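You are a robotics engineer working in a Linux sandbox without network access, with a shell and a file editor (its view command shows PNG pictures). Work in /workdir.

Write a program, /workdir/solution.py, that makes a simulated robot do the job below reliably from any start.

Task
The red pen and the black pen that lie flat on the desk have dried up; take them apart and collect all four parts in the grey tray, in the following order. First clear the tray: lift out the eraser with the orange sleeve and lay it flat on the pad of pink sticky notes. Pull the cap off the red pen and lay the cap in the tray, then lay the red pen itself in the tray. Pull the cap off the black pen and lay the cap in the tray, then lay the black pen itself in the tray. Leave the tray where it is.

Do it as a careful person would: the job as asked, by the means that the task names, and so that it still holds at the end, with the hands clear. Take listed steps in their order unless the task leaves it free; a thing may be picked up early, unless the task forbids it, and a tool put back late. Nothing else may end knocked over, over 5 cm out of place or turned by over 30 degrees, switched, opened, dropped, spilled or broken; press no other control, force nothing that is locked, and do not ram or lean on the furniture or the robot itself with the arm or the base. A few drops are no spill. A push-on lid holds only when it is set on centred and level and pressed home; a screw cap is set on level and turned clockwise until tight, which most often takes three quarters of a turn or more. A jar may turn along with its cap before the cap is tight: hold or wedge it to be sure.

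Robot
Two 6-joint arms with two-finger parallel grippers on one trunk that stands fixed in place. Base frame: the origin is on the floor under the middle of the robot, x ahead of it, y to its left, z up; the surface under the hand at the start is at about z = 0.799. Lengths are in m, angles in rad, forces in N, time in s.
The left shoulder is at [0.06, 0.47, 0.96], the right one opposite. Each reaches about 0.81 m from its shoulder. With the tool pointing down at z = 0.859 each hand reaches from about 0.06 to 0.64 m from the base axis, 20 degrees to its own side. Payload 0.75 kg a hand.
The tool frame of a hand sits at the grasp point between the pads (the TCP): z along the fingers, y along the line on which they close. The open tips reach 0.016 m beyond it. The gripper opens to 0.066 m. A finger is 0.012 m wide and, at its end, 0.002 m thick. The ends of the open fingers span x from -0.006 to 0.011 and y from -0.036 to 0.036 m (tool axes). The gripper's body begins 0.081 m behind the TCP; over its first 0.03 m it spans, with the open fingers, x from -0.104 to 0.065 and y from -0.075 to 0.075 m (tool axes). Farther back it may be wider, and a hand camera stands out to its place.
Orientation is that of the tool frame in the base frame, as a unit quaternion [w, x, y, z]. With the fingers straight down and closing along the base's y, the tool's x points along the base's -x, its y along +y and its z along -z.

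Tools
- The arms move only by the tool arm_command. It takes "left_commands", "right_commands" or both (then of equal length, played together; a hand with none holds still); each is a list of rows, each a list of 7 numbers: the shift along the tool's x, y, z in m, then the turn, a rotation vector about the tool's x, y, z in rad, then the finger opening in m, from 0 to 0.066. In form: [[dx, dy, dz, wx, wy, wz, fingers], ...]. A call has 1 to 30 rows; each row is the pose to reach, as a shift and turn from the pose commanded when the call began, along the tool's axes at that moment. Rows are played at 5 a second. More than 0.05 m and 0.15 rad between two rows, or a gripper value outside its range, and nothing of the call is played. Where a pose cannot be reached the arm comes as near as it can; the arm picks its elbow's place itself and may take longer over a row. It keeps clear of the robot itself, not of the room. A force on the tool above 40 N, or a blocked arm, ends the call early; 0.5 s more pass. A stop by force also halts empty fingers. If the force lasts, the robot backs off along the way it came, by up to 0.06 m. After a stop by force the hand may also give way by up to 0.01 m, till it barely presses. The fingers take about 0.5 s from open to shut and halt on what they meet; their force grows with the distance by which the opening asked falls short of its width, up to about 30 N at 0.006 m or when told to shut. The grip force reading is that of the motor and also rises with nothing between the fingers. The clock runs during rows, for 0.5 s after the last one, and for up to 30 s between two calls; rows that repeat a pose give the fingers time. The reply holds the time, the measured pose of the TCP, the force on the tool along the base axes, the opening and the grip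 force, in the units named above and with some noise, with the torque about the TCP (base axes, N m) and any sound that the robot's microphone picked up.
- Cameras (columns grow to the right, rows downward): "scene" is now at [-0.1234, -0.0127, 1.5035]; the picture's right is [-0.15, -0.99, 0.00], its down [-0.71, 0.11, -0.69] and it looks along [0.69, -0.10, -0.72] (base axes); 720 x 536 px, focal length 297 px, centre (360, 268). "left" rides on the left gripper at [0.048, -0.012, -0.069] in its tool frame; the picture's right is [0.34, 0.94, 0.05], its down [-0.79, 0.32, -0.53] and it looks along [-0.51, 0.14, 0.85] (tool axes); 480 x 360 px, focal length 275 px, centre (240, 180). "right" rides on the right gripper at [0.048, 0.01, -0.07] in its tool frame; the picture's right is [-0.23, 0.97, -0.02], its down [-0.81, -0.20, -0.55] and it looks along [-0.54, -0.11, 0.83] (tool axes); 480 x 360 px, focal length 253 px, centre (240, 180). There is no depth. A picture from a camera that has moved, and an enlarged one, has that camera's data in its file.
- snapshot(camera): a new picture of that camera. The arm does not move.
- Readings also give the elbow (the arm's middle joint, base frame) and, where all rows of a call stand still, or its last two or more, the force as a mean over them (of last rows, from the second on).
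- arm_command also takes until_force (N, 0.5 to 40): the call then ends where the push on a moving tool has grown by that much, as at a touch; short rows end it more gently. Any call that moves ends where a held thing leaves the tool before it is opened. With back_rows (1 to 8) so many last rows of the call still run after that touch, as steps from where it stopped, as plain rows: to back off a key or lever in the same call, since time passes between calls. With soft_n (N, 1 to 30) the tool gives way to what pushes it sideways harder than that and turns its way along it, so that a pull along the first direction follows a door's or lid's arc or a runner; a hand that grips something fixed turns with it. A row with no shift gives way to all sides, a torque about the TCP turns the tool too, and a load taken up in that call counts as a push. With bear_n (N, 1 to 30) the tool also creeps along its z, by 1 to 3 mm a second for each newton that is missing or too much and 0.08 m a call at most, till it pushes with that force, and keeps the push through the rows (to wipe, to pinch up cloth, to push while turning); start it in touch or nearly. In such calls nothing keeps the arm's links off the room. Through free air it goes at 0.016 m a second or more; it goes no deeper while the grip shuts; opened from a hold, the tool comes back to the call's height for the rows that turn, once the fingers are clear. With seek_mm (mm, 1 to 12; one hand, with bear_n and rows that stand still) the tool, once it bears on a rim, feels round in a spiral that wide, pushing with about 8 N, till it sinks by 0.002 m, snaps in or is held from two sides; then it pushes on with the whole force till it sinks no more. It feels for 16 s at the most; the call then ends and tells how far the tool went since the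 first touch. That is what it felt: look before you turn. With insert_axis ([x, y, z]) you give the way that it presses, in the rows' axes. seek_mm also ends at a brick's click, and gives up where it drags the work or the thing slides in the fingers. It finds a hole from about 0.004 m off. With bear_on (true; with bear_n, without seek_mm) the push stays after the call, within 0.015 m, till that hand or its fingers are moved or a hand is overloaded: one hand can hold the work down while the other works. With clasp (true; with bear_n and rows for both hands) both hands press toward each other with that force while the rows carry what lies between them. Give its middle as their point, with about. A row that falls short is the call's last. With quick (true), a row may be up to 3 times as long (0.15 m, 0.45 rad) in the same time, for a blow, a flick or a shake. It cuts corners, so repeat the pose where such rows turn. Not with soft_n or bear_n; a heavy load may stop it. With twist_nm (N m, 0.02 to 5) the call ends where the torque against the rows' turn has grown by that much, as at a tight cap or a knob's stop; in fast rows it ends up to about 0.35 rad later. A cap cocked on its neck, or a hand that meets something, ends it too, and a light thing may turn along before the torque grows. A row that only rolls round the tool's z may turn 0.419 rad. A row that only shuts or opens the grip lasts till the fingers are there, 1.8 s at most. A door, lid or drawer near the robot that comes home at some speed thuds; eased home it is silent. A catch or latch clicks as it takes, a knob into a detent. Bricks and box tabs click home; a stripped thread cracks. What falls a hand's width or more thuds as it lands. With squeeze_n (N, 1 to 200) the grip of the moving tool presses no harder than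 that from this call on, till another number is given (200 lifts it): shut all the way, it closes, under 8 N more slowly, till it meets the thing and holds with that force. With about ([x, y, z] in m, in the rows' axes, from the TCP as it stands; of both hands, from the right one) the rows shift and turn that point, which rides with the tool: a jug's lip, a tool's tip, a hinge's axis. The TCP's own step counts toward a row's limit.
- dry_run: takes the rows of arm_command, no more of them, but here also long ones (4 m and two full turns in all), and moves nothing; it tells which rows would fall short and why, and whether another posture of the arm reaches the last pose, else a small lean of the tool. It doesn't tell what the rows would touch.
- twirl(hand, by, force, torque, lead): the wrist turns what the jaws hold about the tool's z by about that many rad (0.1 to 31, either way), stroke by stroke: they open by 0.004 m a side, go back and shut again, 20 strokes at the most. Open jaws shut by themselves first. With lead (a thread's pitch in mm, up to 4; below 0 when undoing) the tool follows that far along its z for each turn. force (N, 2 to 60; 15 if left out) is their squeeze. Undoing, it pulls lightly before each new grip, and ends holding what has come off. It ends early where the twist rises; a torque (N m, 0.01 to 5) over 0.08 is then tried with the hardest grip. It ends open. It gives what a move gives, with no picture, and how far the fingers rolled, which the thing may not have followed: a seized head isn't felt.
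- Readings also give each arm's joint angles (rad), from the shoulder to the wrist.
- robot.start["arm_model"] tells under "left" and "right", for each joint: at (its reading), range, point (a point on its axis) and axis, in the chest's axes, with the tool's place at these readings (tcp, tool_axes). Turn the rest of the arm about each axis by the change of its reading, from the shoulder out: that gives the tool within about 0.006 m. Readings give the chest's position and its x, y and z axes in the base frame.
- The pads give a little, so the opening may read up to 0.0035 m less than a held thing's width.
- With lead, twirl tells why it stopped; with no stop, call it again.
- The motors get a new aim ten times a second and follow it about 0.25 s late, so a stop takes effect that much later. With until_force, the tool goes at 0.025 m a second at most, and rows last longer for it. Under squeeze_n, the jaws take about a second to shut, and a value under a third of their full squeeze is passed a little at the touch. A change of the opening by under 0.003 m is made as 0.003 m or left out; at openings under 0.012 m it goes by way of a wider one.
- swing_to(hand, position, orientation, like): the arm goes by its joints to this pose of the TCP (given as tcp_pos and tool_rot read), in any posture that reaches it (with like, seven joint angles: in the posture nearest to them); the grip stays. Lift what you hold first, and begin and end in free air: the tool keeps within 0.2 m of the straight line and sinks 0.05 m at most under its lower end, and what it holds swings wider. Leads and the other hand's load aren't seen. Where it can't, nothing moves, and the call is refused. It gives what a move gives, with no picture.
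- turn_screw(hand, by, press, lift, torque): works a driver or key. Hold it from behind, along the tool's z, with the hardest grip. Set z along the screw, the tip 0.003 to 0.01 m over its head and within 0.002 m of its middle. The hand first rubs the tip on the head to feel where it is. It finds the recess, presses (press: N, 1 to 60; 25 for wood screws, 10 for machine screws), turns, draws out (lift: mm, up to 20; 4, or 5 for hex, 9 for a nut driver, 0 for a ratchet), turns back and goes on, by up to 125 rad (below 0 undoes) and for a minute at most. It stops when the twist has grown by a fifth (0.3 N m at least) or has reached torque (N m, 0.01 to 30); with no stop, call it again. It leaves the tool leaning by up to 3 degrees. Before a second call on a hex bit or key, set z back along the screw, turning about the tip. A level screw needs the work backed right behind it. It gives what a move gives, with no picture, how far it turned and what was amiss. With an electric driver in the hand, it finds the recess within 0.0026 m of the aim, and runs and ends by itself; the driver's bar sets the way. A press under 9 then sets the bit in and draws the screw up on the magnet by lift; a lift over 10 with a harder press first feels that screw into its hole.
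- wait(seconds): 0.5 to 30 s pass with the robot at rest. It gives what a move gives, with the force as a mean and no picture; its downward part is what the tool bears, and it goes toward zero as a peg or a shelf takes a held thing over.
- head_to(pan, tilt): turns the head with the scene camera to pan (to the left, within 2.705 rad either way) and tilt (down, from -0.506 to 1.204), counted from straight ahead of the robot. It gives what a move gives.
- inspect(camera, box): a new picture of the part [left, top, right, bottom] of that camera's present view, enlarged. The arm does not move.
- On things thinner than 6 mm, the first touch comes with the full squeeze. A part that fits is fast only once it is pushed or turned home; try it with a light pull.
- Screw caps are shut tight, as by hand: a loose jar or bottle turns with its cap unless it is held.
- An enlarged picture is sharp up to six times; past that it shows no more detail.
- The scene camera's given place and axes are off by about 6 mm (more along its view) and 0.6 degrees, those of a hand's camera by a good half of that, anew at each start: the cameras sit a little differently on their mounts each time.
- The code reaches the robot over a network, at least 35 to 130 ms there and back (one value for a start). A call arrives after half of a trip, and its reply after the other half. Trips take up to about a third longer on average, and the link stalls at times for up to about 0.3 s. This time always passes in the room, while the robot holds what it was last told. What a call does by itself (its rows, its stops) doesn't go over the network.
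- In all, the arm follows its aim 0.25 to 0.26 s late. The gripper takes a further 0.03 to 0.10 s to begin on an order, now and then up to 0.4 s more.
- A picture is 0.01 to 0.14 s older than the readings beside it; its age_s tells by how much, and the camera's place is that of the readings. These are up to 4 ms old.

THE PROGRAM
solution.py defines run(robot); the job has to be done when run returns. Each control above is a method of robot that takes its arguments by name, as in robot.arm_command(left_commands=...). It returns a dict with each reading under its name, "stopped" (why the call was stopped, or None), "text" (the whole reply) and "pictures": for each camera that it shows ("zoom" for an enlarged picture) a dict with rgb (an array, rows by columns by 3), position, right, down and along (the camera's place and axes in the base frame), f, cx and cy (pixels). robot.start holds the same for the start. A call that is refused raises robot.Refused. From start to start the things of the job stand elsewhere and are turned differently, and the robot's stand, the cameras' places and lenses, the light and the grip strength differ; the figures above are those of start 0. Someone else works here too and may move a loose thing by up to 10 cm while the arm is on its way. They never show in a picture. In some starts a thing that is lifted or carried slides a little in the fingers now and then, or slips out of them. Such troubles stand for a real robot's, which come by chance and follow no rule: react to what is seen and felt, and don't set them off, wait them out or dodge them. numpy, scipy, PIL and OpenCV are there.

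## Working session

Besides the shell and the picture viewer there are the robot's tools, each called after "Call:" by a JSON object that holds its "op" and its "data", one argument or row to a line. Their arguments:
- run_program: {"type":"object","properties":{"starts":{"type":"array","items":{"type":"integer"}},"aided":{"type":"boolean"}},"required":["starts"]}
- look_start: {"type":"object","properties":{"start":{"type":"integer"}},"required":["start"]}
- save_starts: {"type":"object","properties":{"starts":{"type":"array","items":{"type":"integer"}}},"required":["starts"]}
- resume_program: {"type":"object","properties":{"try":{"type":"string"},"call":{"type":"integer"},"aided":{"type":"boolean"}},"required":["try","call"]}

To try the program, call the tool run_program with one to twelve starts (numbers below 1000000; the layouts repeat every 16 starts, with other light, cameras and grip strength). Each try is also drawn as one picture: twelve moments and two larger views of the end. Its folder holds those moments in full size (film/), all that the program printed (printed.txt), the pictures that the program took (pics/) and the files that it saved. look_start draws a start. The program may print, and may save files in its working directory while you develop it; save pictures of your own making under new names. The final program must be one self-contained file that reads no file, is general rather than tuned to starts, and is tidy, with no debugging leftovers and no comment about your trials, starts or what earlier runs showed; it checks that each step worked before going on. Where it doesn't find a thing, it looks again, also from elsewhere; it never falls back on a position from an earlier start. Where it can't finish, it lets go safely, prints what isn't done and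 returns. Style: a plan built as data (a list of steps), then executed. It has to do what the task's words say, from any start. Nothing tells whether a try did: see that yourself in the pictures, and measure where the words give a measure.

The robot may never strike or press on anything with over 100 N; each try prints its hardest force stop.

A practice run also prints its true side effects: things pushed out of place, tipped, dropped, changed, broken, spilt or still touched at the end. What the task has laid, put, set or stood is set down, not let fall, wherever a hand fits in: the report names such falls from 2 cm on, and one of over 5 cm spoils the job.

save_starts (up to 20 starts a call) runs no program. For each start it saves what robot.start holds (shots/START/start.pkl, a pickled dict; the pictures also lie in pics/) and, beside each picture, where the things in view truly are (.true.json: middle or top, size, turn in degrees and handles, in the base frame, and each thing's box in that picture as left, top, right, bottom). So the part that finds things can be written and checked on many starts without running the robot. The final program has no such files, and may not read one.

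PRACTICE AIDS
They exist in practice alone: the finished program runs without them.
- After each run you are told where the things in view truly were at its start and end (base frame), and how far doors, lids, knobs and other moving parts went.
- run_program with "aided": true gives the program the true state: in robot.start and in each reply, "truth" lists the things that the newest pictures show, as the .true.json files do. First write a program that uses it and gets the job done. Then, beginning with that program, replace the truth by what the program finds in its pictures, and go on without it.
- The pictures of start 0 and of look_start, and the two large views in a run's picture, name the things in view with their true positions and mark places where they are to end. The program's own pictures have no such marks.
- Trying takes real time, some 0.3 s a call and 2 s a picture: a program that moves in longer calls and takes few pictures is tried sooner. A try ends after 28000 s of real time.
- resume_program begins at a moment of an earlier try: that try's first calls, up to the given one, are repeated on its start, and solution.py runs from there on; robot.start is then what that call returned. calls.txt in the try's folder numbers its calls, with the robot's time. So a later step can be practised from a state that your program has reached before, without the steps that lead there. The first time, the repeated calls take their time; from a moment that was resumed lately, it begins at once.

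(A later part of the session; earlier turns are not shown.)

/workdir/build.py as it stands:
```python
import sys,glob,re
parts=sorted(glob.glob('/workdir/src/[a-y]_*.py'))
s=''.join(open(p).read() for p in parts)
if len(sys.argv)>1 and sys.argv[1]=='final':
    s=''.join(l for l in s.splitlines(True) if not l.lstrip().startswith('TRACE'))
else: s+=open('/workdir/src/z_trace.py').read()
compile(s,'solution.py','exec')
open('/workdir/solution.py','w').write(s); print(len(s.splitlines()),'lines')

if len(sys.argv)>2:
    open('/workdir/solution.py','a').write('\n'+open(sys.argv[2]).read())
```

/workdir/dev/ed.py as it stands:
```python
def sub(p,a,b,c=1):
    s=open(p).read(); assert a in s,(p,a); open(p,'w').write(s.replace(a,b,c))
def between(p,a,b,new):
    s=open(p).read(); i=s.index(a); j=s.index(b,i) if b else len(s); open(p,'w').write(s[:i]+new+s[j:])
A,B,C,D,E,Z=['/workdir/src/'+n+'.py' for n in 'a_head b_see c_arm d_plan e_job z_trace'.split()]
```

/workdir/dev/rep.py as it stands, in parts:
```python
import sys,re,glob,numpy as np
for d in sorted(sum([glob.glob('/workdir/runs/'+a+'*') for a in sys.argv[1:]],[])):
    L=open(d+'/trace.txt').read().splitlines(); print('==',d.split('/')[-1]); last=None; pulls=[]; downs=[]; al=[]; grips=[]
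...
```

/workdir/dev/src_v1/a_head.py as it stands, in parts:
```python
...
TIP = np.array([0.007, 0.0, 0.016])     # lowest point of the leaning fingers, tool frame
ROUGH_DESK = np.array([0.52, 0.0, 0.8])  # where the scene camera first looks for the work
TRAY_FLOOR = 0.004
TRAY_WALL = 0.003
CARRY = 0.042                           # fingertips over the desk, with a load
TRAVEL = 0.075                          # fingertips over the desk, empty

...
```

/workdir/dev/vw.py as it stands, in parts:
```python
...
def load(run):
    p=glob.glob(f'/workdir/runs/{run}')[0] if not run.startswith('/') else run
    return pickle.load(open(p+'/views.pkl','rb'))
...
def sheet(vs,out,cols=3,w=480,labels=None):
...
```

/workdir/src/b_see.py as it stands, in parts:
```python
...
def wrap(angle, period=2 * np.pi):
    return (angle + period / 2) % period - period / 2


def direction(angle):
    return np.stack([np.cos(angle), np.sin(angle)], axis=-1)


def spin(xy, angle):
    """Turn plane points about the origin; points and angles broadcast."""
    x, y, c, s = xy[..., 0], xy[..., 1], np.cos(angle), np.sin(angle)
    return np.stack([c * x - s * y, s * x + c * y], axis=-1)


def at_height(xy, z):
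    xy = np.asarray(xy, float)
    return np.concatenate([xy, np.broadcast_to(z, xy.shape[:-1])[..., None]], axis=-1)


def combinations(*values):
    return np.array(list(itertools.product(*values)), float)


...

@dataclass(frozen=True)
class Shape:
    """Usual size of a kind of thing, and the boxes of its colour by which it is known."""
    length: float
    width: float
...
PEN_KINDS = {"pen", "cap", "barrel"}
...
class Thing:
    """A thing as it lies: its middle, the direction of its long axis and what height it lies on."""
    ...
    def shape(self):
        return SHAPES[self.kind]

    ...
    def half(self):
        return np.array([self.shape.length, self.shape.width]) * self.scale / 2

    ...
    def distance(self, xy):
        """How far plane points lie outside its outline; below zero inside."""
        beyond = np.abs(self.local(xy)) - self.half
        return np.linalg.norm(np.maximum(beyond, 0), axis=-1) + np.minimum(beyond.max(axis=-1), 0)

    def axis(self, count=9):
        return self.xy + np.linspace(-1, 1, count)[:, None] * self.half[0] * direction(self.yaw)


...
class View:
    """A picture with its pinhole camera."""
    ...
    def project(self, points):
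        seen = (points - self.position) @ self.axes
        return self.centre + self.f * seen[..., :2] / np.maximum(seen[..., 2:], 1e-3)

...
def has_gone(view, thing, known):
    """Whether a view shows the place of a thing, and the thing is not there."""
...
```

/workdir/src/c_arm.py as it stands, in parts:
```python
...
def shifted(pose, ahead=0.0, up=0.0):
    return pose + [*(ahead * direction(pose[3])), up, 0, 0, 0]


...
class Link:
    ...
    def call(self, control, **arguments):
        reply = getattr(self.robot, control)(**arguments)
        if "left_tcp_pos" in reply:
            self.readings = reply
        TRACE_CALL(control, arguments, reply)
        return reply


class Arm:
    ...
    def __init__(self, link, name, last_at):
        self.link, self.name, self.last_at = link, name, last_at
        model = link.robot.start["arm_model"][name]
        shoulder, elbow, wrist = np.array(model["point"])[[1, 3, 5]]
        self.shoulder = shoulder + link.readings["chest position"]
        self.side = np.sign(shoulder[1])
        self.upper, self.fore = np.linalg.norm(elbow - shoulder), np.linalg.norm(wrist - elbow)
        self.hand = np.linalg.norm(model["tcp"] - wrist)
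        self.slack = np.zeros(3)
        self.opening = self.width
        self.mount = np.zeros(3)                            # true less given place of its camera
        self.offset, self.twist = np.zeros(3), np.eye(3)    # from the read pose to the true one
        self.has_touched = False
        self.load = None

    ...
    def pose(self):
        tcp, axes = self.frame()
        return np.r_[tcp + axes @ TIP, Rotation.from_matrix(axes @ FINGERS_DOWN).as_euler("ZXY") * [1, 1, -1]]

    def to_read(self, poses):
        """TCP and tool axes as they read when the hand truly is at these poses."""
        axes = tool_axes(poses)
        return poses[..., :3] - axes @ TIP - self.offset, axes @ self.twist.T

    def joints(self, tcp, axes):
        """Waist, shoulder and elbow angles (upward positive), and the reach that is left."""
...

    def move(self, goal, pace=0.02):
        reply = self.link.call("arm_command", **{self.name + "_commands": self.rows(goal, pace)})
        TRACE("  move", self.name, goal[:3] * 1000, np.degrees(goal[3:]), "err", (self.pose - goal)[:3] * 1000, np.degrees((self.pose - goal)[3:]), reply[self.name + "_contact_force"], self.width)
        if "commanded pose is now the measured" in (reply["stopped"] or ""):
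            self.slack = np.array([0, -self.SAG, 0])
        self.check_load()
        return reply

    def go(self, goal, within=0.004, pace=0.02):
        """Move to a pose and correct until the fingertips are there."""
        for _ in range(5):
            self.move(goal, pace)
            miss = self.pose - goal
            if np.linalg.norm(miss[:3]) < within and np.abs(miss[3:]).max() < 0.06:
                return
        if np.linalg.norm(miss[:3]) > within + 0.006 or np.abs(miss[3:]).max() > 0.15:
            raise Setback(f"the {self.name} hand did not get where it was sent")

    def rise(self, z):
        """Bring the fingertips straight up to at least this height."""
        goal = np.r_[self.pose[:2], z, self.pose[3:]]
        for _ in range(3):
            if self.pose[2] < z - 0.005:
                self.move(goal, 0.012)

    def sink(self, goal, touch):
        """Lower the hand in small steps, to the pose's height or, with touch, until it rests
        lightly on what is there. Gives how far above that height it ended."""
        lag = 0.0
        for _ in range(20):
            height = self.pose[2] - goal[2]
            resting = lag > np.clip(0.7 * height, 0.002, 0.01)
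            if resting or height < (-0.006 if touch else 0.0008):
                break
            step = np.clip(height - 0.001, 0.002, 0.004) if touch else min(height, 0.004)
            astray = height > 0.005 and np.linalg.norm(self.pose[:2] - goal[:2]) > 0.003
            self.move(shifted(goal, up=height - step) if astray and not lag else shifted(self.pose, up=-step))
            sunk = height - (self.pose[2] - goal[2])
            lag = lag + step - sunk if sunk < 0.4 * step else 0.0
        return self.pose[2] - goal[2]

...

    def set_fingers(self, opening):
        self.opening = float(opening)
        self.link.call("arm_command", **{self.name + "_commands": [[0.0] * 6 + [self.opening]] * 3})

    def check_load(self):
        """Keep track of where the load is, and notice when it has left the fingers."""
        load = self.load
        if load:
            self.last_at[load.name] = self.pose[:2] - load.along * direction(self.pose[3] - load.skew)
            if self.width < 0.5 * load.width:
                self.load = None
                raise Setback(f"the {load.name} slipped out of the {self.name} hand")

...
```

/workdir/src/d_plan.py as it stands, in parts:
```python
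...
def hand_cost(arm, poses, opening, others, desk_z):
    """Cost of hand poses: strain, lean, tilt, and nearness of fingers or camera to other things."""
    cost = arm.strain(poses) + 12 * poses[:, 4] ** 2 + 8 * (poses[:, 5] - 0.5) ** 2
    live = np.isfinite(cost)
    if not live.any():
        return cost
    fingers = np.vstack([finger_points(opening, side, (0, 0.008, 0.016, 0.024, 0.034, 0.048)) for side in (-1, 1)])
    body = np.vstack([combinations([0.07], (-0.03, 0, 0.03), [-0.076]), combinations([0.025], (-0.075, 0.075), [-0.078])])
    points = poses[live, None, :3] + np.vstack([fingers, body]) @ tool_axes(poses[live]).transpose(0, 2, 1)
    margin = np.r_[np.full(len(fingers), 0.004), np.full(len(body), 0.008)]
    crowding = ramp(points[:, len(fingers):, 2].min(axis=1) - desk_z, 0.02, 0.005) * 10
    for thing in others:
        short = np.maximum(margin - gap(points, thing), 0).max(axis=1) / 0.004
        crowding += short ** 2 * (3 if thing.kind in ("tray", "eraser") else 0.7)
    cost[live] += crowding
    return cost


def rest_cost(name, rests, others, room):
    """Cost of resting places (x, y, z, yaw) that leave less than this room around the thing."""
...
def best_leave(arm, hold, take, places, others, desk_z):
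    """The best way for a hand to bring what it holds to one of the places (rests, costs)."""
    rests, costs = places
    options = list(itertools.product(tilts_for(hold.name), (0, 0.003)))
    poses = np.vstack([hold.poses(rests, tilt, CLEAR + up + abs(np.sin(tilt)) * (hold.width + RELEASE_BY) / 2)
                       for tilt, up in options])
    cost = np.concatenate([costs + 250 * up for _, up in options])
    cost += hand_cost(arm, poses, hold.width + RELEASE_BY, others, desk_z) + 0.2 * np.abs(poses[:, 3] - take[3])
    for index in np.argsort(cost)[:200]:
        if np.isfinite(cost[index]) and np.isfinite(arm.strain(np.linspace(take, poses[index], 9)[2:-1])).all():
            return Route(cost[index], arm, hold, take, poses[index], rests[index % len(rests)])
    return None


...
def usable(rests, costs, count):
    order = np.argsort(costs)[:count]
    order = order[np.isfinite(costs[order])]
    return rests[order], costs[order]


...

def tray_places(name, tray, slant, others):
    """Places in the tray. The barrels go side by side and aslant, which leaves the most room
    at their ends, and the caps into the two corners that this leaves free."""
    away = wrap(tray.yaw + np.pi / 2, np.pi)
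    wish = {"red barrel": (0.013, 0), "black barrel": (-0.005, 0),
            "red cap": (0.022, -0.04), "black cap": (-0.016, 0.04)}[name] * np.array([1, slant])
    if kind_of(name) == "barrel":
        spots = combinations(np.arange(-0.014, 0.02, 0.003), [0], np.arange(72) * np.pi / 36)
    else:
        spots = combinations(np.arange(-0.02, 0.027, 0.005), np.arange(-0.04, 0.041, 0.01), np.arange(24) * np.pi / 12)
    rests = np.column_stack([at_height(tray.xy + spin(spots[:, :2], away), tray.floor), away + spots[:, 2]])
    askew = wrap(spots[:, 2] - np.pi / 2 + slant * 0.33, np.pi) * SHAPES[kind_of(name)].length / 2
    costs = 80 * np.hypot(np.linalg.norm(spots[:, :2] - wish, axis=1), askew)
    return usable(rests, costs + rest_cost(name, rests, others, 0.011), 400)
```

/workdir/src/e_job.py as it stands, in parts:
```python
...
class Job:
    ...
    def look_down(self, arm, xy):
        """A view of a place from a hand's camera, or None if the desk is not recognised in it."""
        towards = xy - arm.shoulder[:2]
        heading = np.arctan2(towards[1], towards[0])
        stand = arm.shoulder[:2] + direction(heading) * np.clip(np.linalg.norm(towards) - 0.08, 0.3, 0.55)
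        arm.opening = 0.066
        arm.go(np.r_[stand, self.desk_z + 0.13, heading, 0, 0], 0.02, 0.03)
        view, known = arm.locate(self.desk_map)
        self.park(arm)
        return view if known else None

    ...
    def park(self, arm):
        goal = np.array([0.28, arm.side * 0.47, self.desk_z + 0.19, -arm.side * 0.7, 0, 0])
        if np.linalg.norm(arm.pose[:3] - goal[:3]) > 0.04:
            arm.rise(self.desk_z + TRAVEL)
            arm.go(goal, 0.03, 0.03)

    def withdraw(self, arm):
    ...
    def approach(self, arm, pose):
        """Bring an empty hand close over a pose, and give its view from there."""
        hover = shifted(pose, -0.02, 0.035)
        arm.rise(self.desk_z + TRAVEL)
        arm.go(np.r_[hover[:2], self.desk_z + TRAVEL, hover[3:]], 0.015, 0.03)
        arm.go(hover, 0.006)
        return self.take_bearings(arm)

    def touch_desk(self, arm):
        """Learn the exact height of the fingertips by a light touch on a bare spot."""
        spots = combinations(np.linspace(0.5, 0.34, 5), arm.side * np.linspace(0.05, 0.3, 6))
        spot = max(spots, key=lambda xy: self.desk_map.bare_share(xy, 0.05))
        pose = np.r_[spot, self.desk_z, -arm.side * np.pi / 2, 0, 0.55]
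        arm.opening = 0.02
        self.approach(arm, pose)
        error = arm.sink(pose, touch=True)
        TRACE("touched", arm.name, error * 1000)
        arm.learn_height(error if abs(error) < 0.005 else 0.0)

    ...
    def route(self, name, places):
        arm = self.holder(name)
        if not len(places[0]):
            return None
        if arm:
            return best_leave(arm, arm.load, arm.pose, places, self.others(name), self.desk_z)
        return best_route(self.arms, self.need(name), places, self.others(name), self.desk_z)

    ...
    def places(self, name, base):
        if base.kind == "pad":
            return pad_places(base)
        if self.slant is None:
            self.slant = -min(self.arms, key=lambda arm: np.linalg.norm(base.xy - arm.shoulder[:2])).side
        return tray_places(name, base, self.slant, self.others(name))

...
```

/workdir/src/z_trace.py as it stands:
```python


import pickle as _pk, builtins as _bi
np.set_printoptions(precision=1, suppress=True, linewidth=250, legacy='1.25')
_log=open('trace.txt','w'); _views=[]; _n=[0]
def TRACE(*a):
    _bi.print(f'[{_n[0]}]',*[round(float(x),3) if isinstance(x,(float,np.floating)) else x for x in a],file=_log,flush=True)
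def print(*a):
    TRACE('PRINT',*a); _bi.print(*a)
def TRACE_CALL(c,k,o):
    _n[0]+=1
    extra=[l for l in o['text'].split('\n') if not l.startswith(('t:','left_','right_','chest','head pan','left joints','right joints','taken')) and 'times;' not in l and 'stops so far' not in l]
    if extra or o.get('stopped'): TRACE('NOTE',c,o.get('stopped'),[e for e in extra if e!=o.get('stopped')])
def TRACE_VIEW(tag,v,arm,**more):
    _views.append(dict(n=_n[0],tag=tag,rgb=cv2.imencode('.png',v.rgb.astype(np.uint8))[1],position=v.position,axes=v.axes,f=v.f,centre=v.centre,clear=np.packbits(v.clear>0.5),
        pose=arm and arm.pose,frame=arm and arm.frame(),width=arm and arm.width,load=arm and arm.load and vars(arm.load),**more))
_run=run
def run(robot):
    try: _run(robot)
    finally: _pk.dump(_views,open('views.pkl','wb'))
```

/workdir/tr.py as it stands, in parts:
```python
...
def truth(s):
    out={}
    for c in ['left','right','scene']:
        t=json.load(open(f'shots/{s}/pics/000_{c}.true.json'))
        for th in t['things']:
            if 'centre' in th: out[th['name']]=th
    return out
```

View /workdir/pics/v.png

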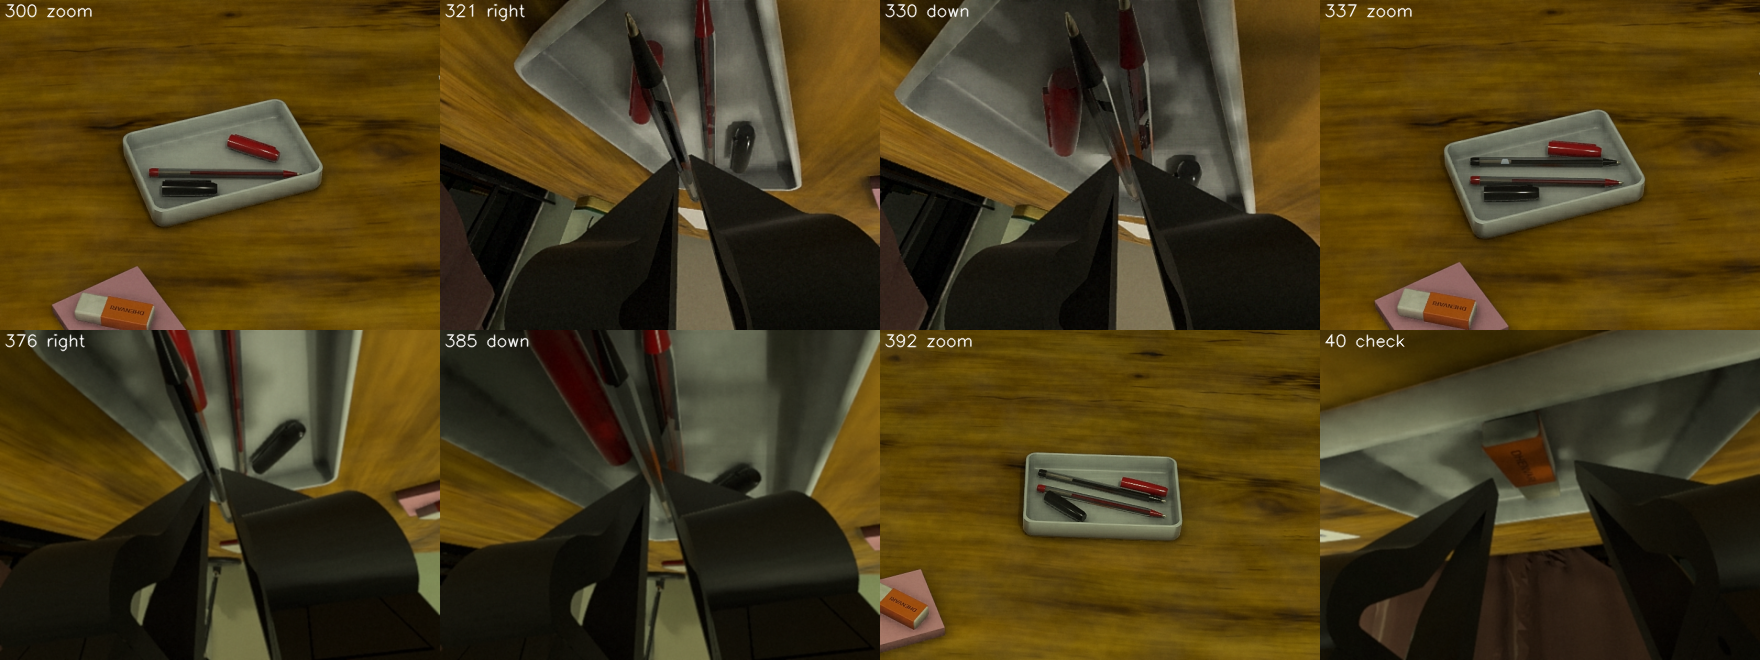

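```bash
cd /workdir && PYTHONPATH=dev python3 - <<'EOF'
from ed import *
sub(C,'self.opening = self.width','self.opening = WIDE_OPEN')
sub(A,'''TRAY_FLOOR =''','''WIDE_OPEN = 0.066
TRAY_FLOOR =''')
sub(E,'arm.opening = 0.066','arm.opening = WIDE_OPEN')
sub(D,'poses[live, None, :3] + np.vstack([fingers, body]) @','poses[live, None, :3] + (np.vstack([fingers, body]) - TIP) @')
sub(D,'''        crowding += short ** 2 * (3 if thing.kind in ("tray", "eraser") else 0.7)''','''        crowding += short ** 2 * (0.7 if thing.kind in PEN_KINDS and thing.z == desk_z else 3)''')
sub(D,'(0, 0.008, 0.016, 0.024, 0.034, 0.048)','(0, 0.004, 0.009, 0.016, 0.024, 0.034, 0.048)')
sub(D,'(0, 0.003)))','(0, 0.004, 0.009)))')
between(D,'def tray_places',None,'''def tray_places(name, tray, slant, others):
    """Places in the tray. The barrels go side by side and aslant, which leaves the most room
    at their ends, and the caps into the two corners that this leaves free."""
    away = wrap(tray.yaw + np.pi / 2, np.pi)
    yaw = away + np.pi / 2 - slant * 0.33
    wishes = {part: Thing(part, tray.xy + spin(np.array([x, slant * y]), away), yaw, tray.floor)
              for part, (x, y) in TRAY_LAYOUT.items()}
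    wish = wishes.pop(name)
    for thing in others:
        if tray.distance(thing.xy) < 0:
            wishes.pop(thing.name, None)
    if wish.kind == "barrel":
        spots = combinations(np.arange(-0.021, 0.022, 0.003), [0], np.arange(72) * np.pi / 36)
    else:
        spots = combinations(np.arange(-0.024, 0.025, 0.004), np.arange(-0.04, 0.041, 0.01), np.arange(24) * np.pi / 12)
    rests = np.column_stack([at_height(tray.xy + spin(spots[:, :2], away), tray.floor), yaw + spots[:, 2]])
    costs = 80 * np.hypot(np.linalg.norm(rests[:, :2] - wish.xy, axis=1), wrap(spots[:, 2], np.pi) * wish.half[0])
    return usable(rests, costs + rest_cost(name, rests, [*others, *wishes.values()], 0.01), 400)
''')
sub(D,'''

@dataclass(frozen=True)
class Hold''','''TRAY_LAYOUT = {         # across and along the tray, from its middle
    "red barrel": (0.009, 0), "black barrel": (-0.012, 0), "red cap": (0.02, -0.04), "black cap": (-0.022, 0.04)}


@dataclass(frozen=True)
class Hold''')
sub(C,'np.clip(0.7 * height, 0.002, 0.01)','np.clip(0.7 * height, 0.0014, 0.01)')
between(C,'    def set_fingers','    def check_load','''    def set_fingers(self, opening):
        """Move the fingers, after easing off whatever their tips may bear on."""
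        rows = self.rows(shifted(self.pose, up=0.0005), 0.01)
        self.opening = float(min(opening, WIDE_OPEN))
        for _ in range(3):
            rows += [rows[0][:6] + [self.opening]] * 3
            if not self.command(rows)["stopped"]:
                break
            rows = [[0.0] * 6 + [self.opening]]

''')
between(C,'    def move(self','    def go(self','''    def command(self, rows):
        reply = self.link.call("arm_command", **{self.name + "_commands": rows})
        if "commanded pose is now the measured" in (reply["stopped"] or ""):
            self.slack = np.array([0, -self.SAG, 0])
        self.check_load()
        return reply

    def move(self, goal, pace=0.02):
        self.command(self.rows(goal, pace))
        TRACE("  move", self.name, goal[:3] * 1000, np.degrees(goal[3:]), "err", (self.pose - goal)[:3] * 1000, np.degrees((self.pose - goal)[3:]), self.link.readings[self.name + "_contact_force"], self.width)

''')
between(E,'        hover = shifted(pose, -0.02, 0.035)','        return self.take_bearings','''        arm.rise(self.desk_z + TRAVEL)
        arm.go(shifted(pose, -0.025, self.desk_z + TRAVEL - pose[2]), 0.008, 0.03)
''')
sub(E,'''        self.approach(arm, pose)
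        error''','''        self.approach(arm, pose)
        arm.go(shifted(pose, up=0.015), 0.005, 0.01)
        error''')
sub(A,'TRAVEL = 0.075 ','TRAVEL = 0.068 ')
EOF
python3 build.py && cat > dev/lib.py <<'EOF'
import glob,types
S=types.ModuleType('S'); import sys; sys.modules['S']=S
S.TRACE=S.TRACE_VIEW=S.TRACE_CALL=lambda *a,**k:None
exec(''.join(open(p).read() for p in sorted(glob.glob('/workdir/src/[a-y]_*.py'))),S.__dict__)
import numpy as np, cv2
def toview(v):
    rgb=cv2.imdecode(v['rgb'],1); a=v['axes']
    w=S.View(dict(rgb=rgb,position=v['position'],right=a[:,0],down=a[:,1],along=a[:,2],f=v['f'],cx=v['centre'][0]+.5,cy=v['centre'][1]+.5))
    w.clear=np.unpackbits(v['clear'])[:w.clear.size].reshape(w.clear.shape).astype(np.float32); return w
EOF
cat > dev/plan.py <<'EOF'
import sys,pickle,types,time; sys.path[:0]=['/workdir','/workdir/dev']
from lib import *; from tr import truth
def show(tag,r,job,tray=None):
    if r is None: return f'{tag} NONE'
    sp=[r.arm.joints(*r.arm.to_read(p))[1]*1000 for p in (r.take,r.leave)]
    s=f"{tag}:{r.arm.name[0]} c{r.cost:.1f} L{np.degrees(r.hold.lean):.0f} T{np.degrees(r.take[4]):.0f}/{np.degrees(r.leave[4]):.0f} sp{min(sp):.0f}"
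    if tray:
        away=S.wrap(tray.yaw+np.pi/2,np.pi); l=S.spin(r.rest[:2]-tray.xy,-away)*1000
        s+=f" @{l[0]:.0f},{l[1]:.0f},{np.degrees(S.wrap(r.rest[3]-tray.yaw,np.pi)):.0f} up{(r.leave[2]-r.rest[2])*1000:.0f}"
    else: s+=f" sk{np.degrees(S.wrap(r.hold.skew,np.pi)):.0f}"
    return s
for s in range(16):
    st=pickle.load(open(f'/workdir/shots/{s}/start.pkl','rb')); t=truth(s)
    job=S.Job(types.SimpleNamespace(start=st))
    tr=t['grey stamp tray']; key=[k for k in tr if 'turn' in k or 'yaw' in k][0]
    job.desk_z=z=t['eraser']['centre'][2]-0.010
    mk=lambda n,k,zz,add=0:S.Thing(n,np.array(t[k]['centre'][:2]),np.radians(t[k][key]+add),zz)
    tray=mk('tray','grey stamp tray',z,90)
    job.things={'tray':tray,'pad':mk('pad','pink sticky notes',z),'eraser':mk('eraser','eraser',z+0.004)}
    t0=time.time()
    out=[show('er',job.route('eraser',job.places('eraser',job.things['pad'])),job)]
    del job.things['eraser']
    for n in ('red cap','red barrel','black cap','black barrel'):
        job.things[n]=S.Thing(n,np.array([0.42,-0.02]),np.pi/2,z)
        r=job.route(n,job.places(n,tray)); out.append(show(n[0]+n.split()[1][0],r,job,tray))
        if r: job.things[n]=S.Thing(n,r.rest[:2],r.rest[3],r.rest[2])
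    print(s,' | '.join(out),f'{time.time()-t0:.0f}s')
EOF
python3 dev/plan.py
```

```text
1350 lines
0 er:r c2.3 L42 T0/0 sp27 sk0 | rc:r c0.8 L37 T0/-9 sp31 @20,-40,-19 up4 | rb:r c1.3 L42 T0/-9 sp32 @9,-0,-19 up4 | bc:r c2.1 L37 T0/-9 sp27 @-24,40,-19 up4 | bb:r c1.7 L32 T0/-9 sp27 @-12,-0,-19 up8 1s
1 er:r c1.5 L37 T0/0 sp28 sk0 | rc:r c2.2 L37 T0/-18 sp30 @20,-40,-34 up5 | rb:r c2.5 L37 T0/-18 sp24 @9,0,-19 up5 | bc:l c2.2 L37 T0/9 sp22 @-16,40,-19 up4 | bb:r c2.1 L32 T0/-18 sp38 @-12,-0,-19 up5 1s
2 er:r c5.1 L42 T6/0 sp25 sk16 | rc:r c0.2 L32 T0/0 sp35 @20,-40,-19 up2 | rb:r c0.8 L37 T0/-9 sp34 @9,-0,-19 up4 | bc:r c2.6 L42 T0/-9 sp32 @-24,40,-19 up4 | bb:r c1.6 L32 T0/0 sp37 @-12,0,-19 up2 1s
3 er:l c2.2 L42 T0/0 sp29 sk-8 | rc:l c1.8 L42 T0/9 sp35 @20,40,34 up4 | rb:l c2.3 L42 T0/18 sp29 @9,0,19 up5 | bc:r c2.0 L37 T0/-9 sp25 @-16,-40,19 up4 | bb:l c2.5 L32 T0/18 sp41 @-12,-0,19 up5 1s
4 er:r c1.1 L37 T0/0 sp31 sk0 | rc:r c0.4 L32 T0/-9 sp44 @20,-40,-19 up4 | rb:r c0.5 L32 T0/-9 sp33 @9,0,-19 up4 | bc:r c1.6 L32 T0/-9 sp36 @-24,40,-19 up4 | bb:r c1.2 L32 T0/0 sp32 @-12,-0,-19 up2 1s
5 er:r c3.7 L47 T0/0 sp19 sk0 | rc:r c1.0 L32 T0/-9 sp32 @20,-40,-34 up4 | rb:r c1.0 L37 T0/-9 sp33 @9,0,-19 up4 | bc:r c1.8 L32 T0/-9 sp28 @-24,40,-19 up4 | bb:r c1.4 L32 T0/-9 sp34 @-12,0,-19 up8 1s
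6 er:r c0.5 L32 T0/0 sp46 sk0 | rc:r c3.4 L42 T-9/0 sp45 @20,-40,-19 up2 | rb:r c0.8 L32 T0/0 sp35 @6,0,-19 up2 | bc:r c4.5 L42 T-9/9 sp35 @-20,40,-19 up4 | bb:r c1.6 L25 T0/0 sp37 @-15,0,-19 up2 1s
7 er:l c1.2 L37 T0/0 sp26 sk0 | rc:r c0.2 L32 T0/0 sp54 @20,-40,-19 up2 | rb:r c0.5 L32 T0/-9 sp32 @9,-0,-19 up4 | bc:r c2.2 L42 T0/9 sp32 @-20,40,-19 up4 | bb:r c1.3 L32 T0/0 sp37 @-12,0,-19 up2 2s
8 er:l c1.5 L42 T0/0 sp30 sk0 | rc:l c1.8 L42 T0/9 sp32 @20,40,34 up4 | rb:l c2.3 L37 T0/18 sp24 @6,-0,19 up5 | bc:l c2.7 L37 T0/18 sp36 @-24,-40,19 up5 | bb:l c2.1 L32 T0/18 sp43 @-12,-0,19 up5 1s
9 er:r c1.1 L37 T0/0 sp29 sk0 | rc:r c0.9 L37 T0/-9 sp28 @20,-40,-19 up4 | rb:r c1.2 L37 T0/-9 sp23 @9,-0,-19 up4 | bc:r c1.8 L37 T0/-9 sp35 @-24,40,-19 up4 | bb:r c1.4 L32 T0/-9 sp32 @-12,-0,-19 up8 1s
10 er:r c2.9 L42 T6/0 sp30 sk8 | rc:r c0.5 L32 T0/-9 sp31 @20,-40,-19 up4 | rb:r c1.0 L37 T0/-9 sp27 @9,-0,-19 up4 | bc:r c2.5 L37 T0/-9 sp23 @-24,40,-19 up4 | bb:r c1.6 L32 T0/-9 sp29 @-12,-0,-19 up8 1s
11 er:r c1.8 L42 T0/0 sp29 sk0 | rc:l c0.2 L32 T0/0 sp42 @20,40,19 up2 | rb:l c0.8 L37 T0/9 sp38 @9,-0,19 up4 | bc:l c2.5 L42 T0/9 sp34 @-24,-40,19 up4 | bb:l c1.5 L32 T0/0 sp29 @-15,0,19 up2 2s
12 er:l c2.4 L42 T0/0 sp26 sk-8 | rc:l c1.8 L42 T0/9 sp33 @20,40,34 up4 | rb:l c2.4 L42 T0/18 sp27 @9,-0,19 up5 | bc:l c2.9 L42 T0/18 sp38 @-24,-40,19 up5 | bb:l c2.1 L32 T0/18 sp39 @-12,0,19 up5 1s
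13 er:r c1.1 L37 T0/0 sp28 sk0 | rc:r c0.3 L32 T0/0 sp28 @20,-40,-19 up2 | rb:r c0.4 L32 T0/-9 sp34 @9,-0,-19 up4 | bc:r c1.6 L32 T0/-9 sp35 @-24,40,-19 up4 | bb:r c1.2 L32 T0/0 sp34 @-12,-0,-19 up2 1s
14 er:l c5.0 L47 T-6/0 sp20 sk-8 | rc:l c0.5 L32 T0/9 sp33 @20,40,19 up4 | rb:l c1.3 L37 T0/9 sp24 @9,-0,19 up4 | bc:l c2.9 L42 T0/9 sp26 @-24,-40,19 up4 | bb:l c1.8 L37 T0/0 sp28 @-12,-0,19 up6 1s
15 er:r c3.0 L42 T6/0 sp29 sk8 | rc:r c0.8 L37 T0/-9 sp30 @20,-40,-19 up4 | rb:r c1.4 L37 T0/-9 sp31 @6,-0,-19 up4 | bc:r c2.7 L42 T0/-9 sp29 @-24,40,-19 up4 | bb:r c1.8 L32 T0/-9 sp32 @-12,-0,-19 up8 1s
```

```bash
cd /workdir && cat > dev/gone.py <<'EOF'
import sys,glob; sys.path[:0]=['/workdir/dev']
from lib import *; from vw import *
res=[]
for d in sorted(sum([glob.glob('/workdir/runs/'+a+'*') for a in sys.argv[1:]],[])):
    for v in load(d):
        if v['tag']!='check': continue
        w=toview(v); th=S.Thing(**v['thing']); out=[]
        S.TRACE=lambda *a:out.append(a[2:])
        S.has_gone(w,th,[])
        side=S.direction(th.yaw+np.pi/2)
        for k in (-1,1): S.has_gone(w,S.replace(th,xy=th.xy+k*0.016*side+0.016*S.direction(th.yaw)*(th.kind in('tray','pad'))),[])
        res.append((out[0][0],max(out[1][0],out[2][0]),out[0][1],th.name,d.split('_')[-1],v['n'],w,th))
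for n in sorted({r[3] for r in res}):
    a=np.array([r[:3] for r in res if r[3]==n]); print(n,len(a),'true',np.sort(a[:,0])[:4].round(2),'shifted',np.sort(a[:,1])[-3:].round(2),'shown',a[:,2].min().round(2))
res.sort(key=lambda r:r[0]); ims=[]
for r in res[:8]:
    w,th=r[6:]; im=(np.clip(w.rgb/255,0,1)**0.7*255).astype(np.uint8)
    for p in w.project(S.at_height(th.axis(15),th.z+th.shape.height/2)): cv2.circle(im,tuple(p.clip(-999,999).astype(int)),2,(0,255,255),-1)
    ims.append(im)
sheet(ims,'/workdir/pics/v.png',4,440,[f'{r[4]} {r[5]} {r[3]} {r[0]:.2f}' for r in res[:8]])
EOF
python3 dev/gone.py 015
```

```text
black barrel 12 true [0.38 0.48 0.57 0.63] shifted [0.02 0.03 0.07] shown 0.73
black cap 2 true [0.86 0.86] shifted [0. 0.] shown 0.98
black pen 24 true [0.27 0.27 0.28 0.36] shifted [0.02 0.03 0.04] shown 0.66
eraser 12 true [0.66 0.69 0.74 0.84] shifted [0.27 0.28 0.32] shown 0.87
pad 5 true [0.68 0.68 0.77 0.82] shifted [0.09 0.13 0.14] shown 0.6
red barrel 16 true [0.   0.   0.09 0.27] shifted [0. 0. 0.] shown 0.67
red cap 2 true [0.96 0.98] shifted [0. 0.] shown 0.98
red pen 26 true [0.41 0.43 0.44 0.46] shifted [0.   0.01 0.03] shown 0.37
tray 21 true [0.92 0.93 0.99 0.99] shifted [0.3  0.39 0.41] shown 0.19
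```

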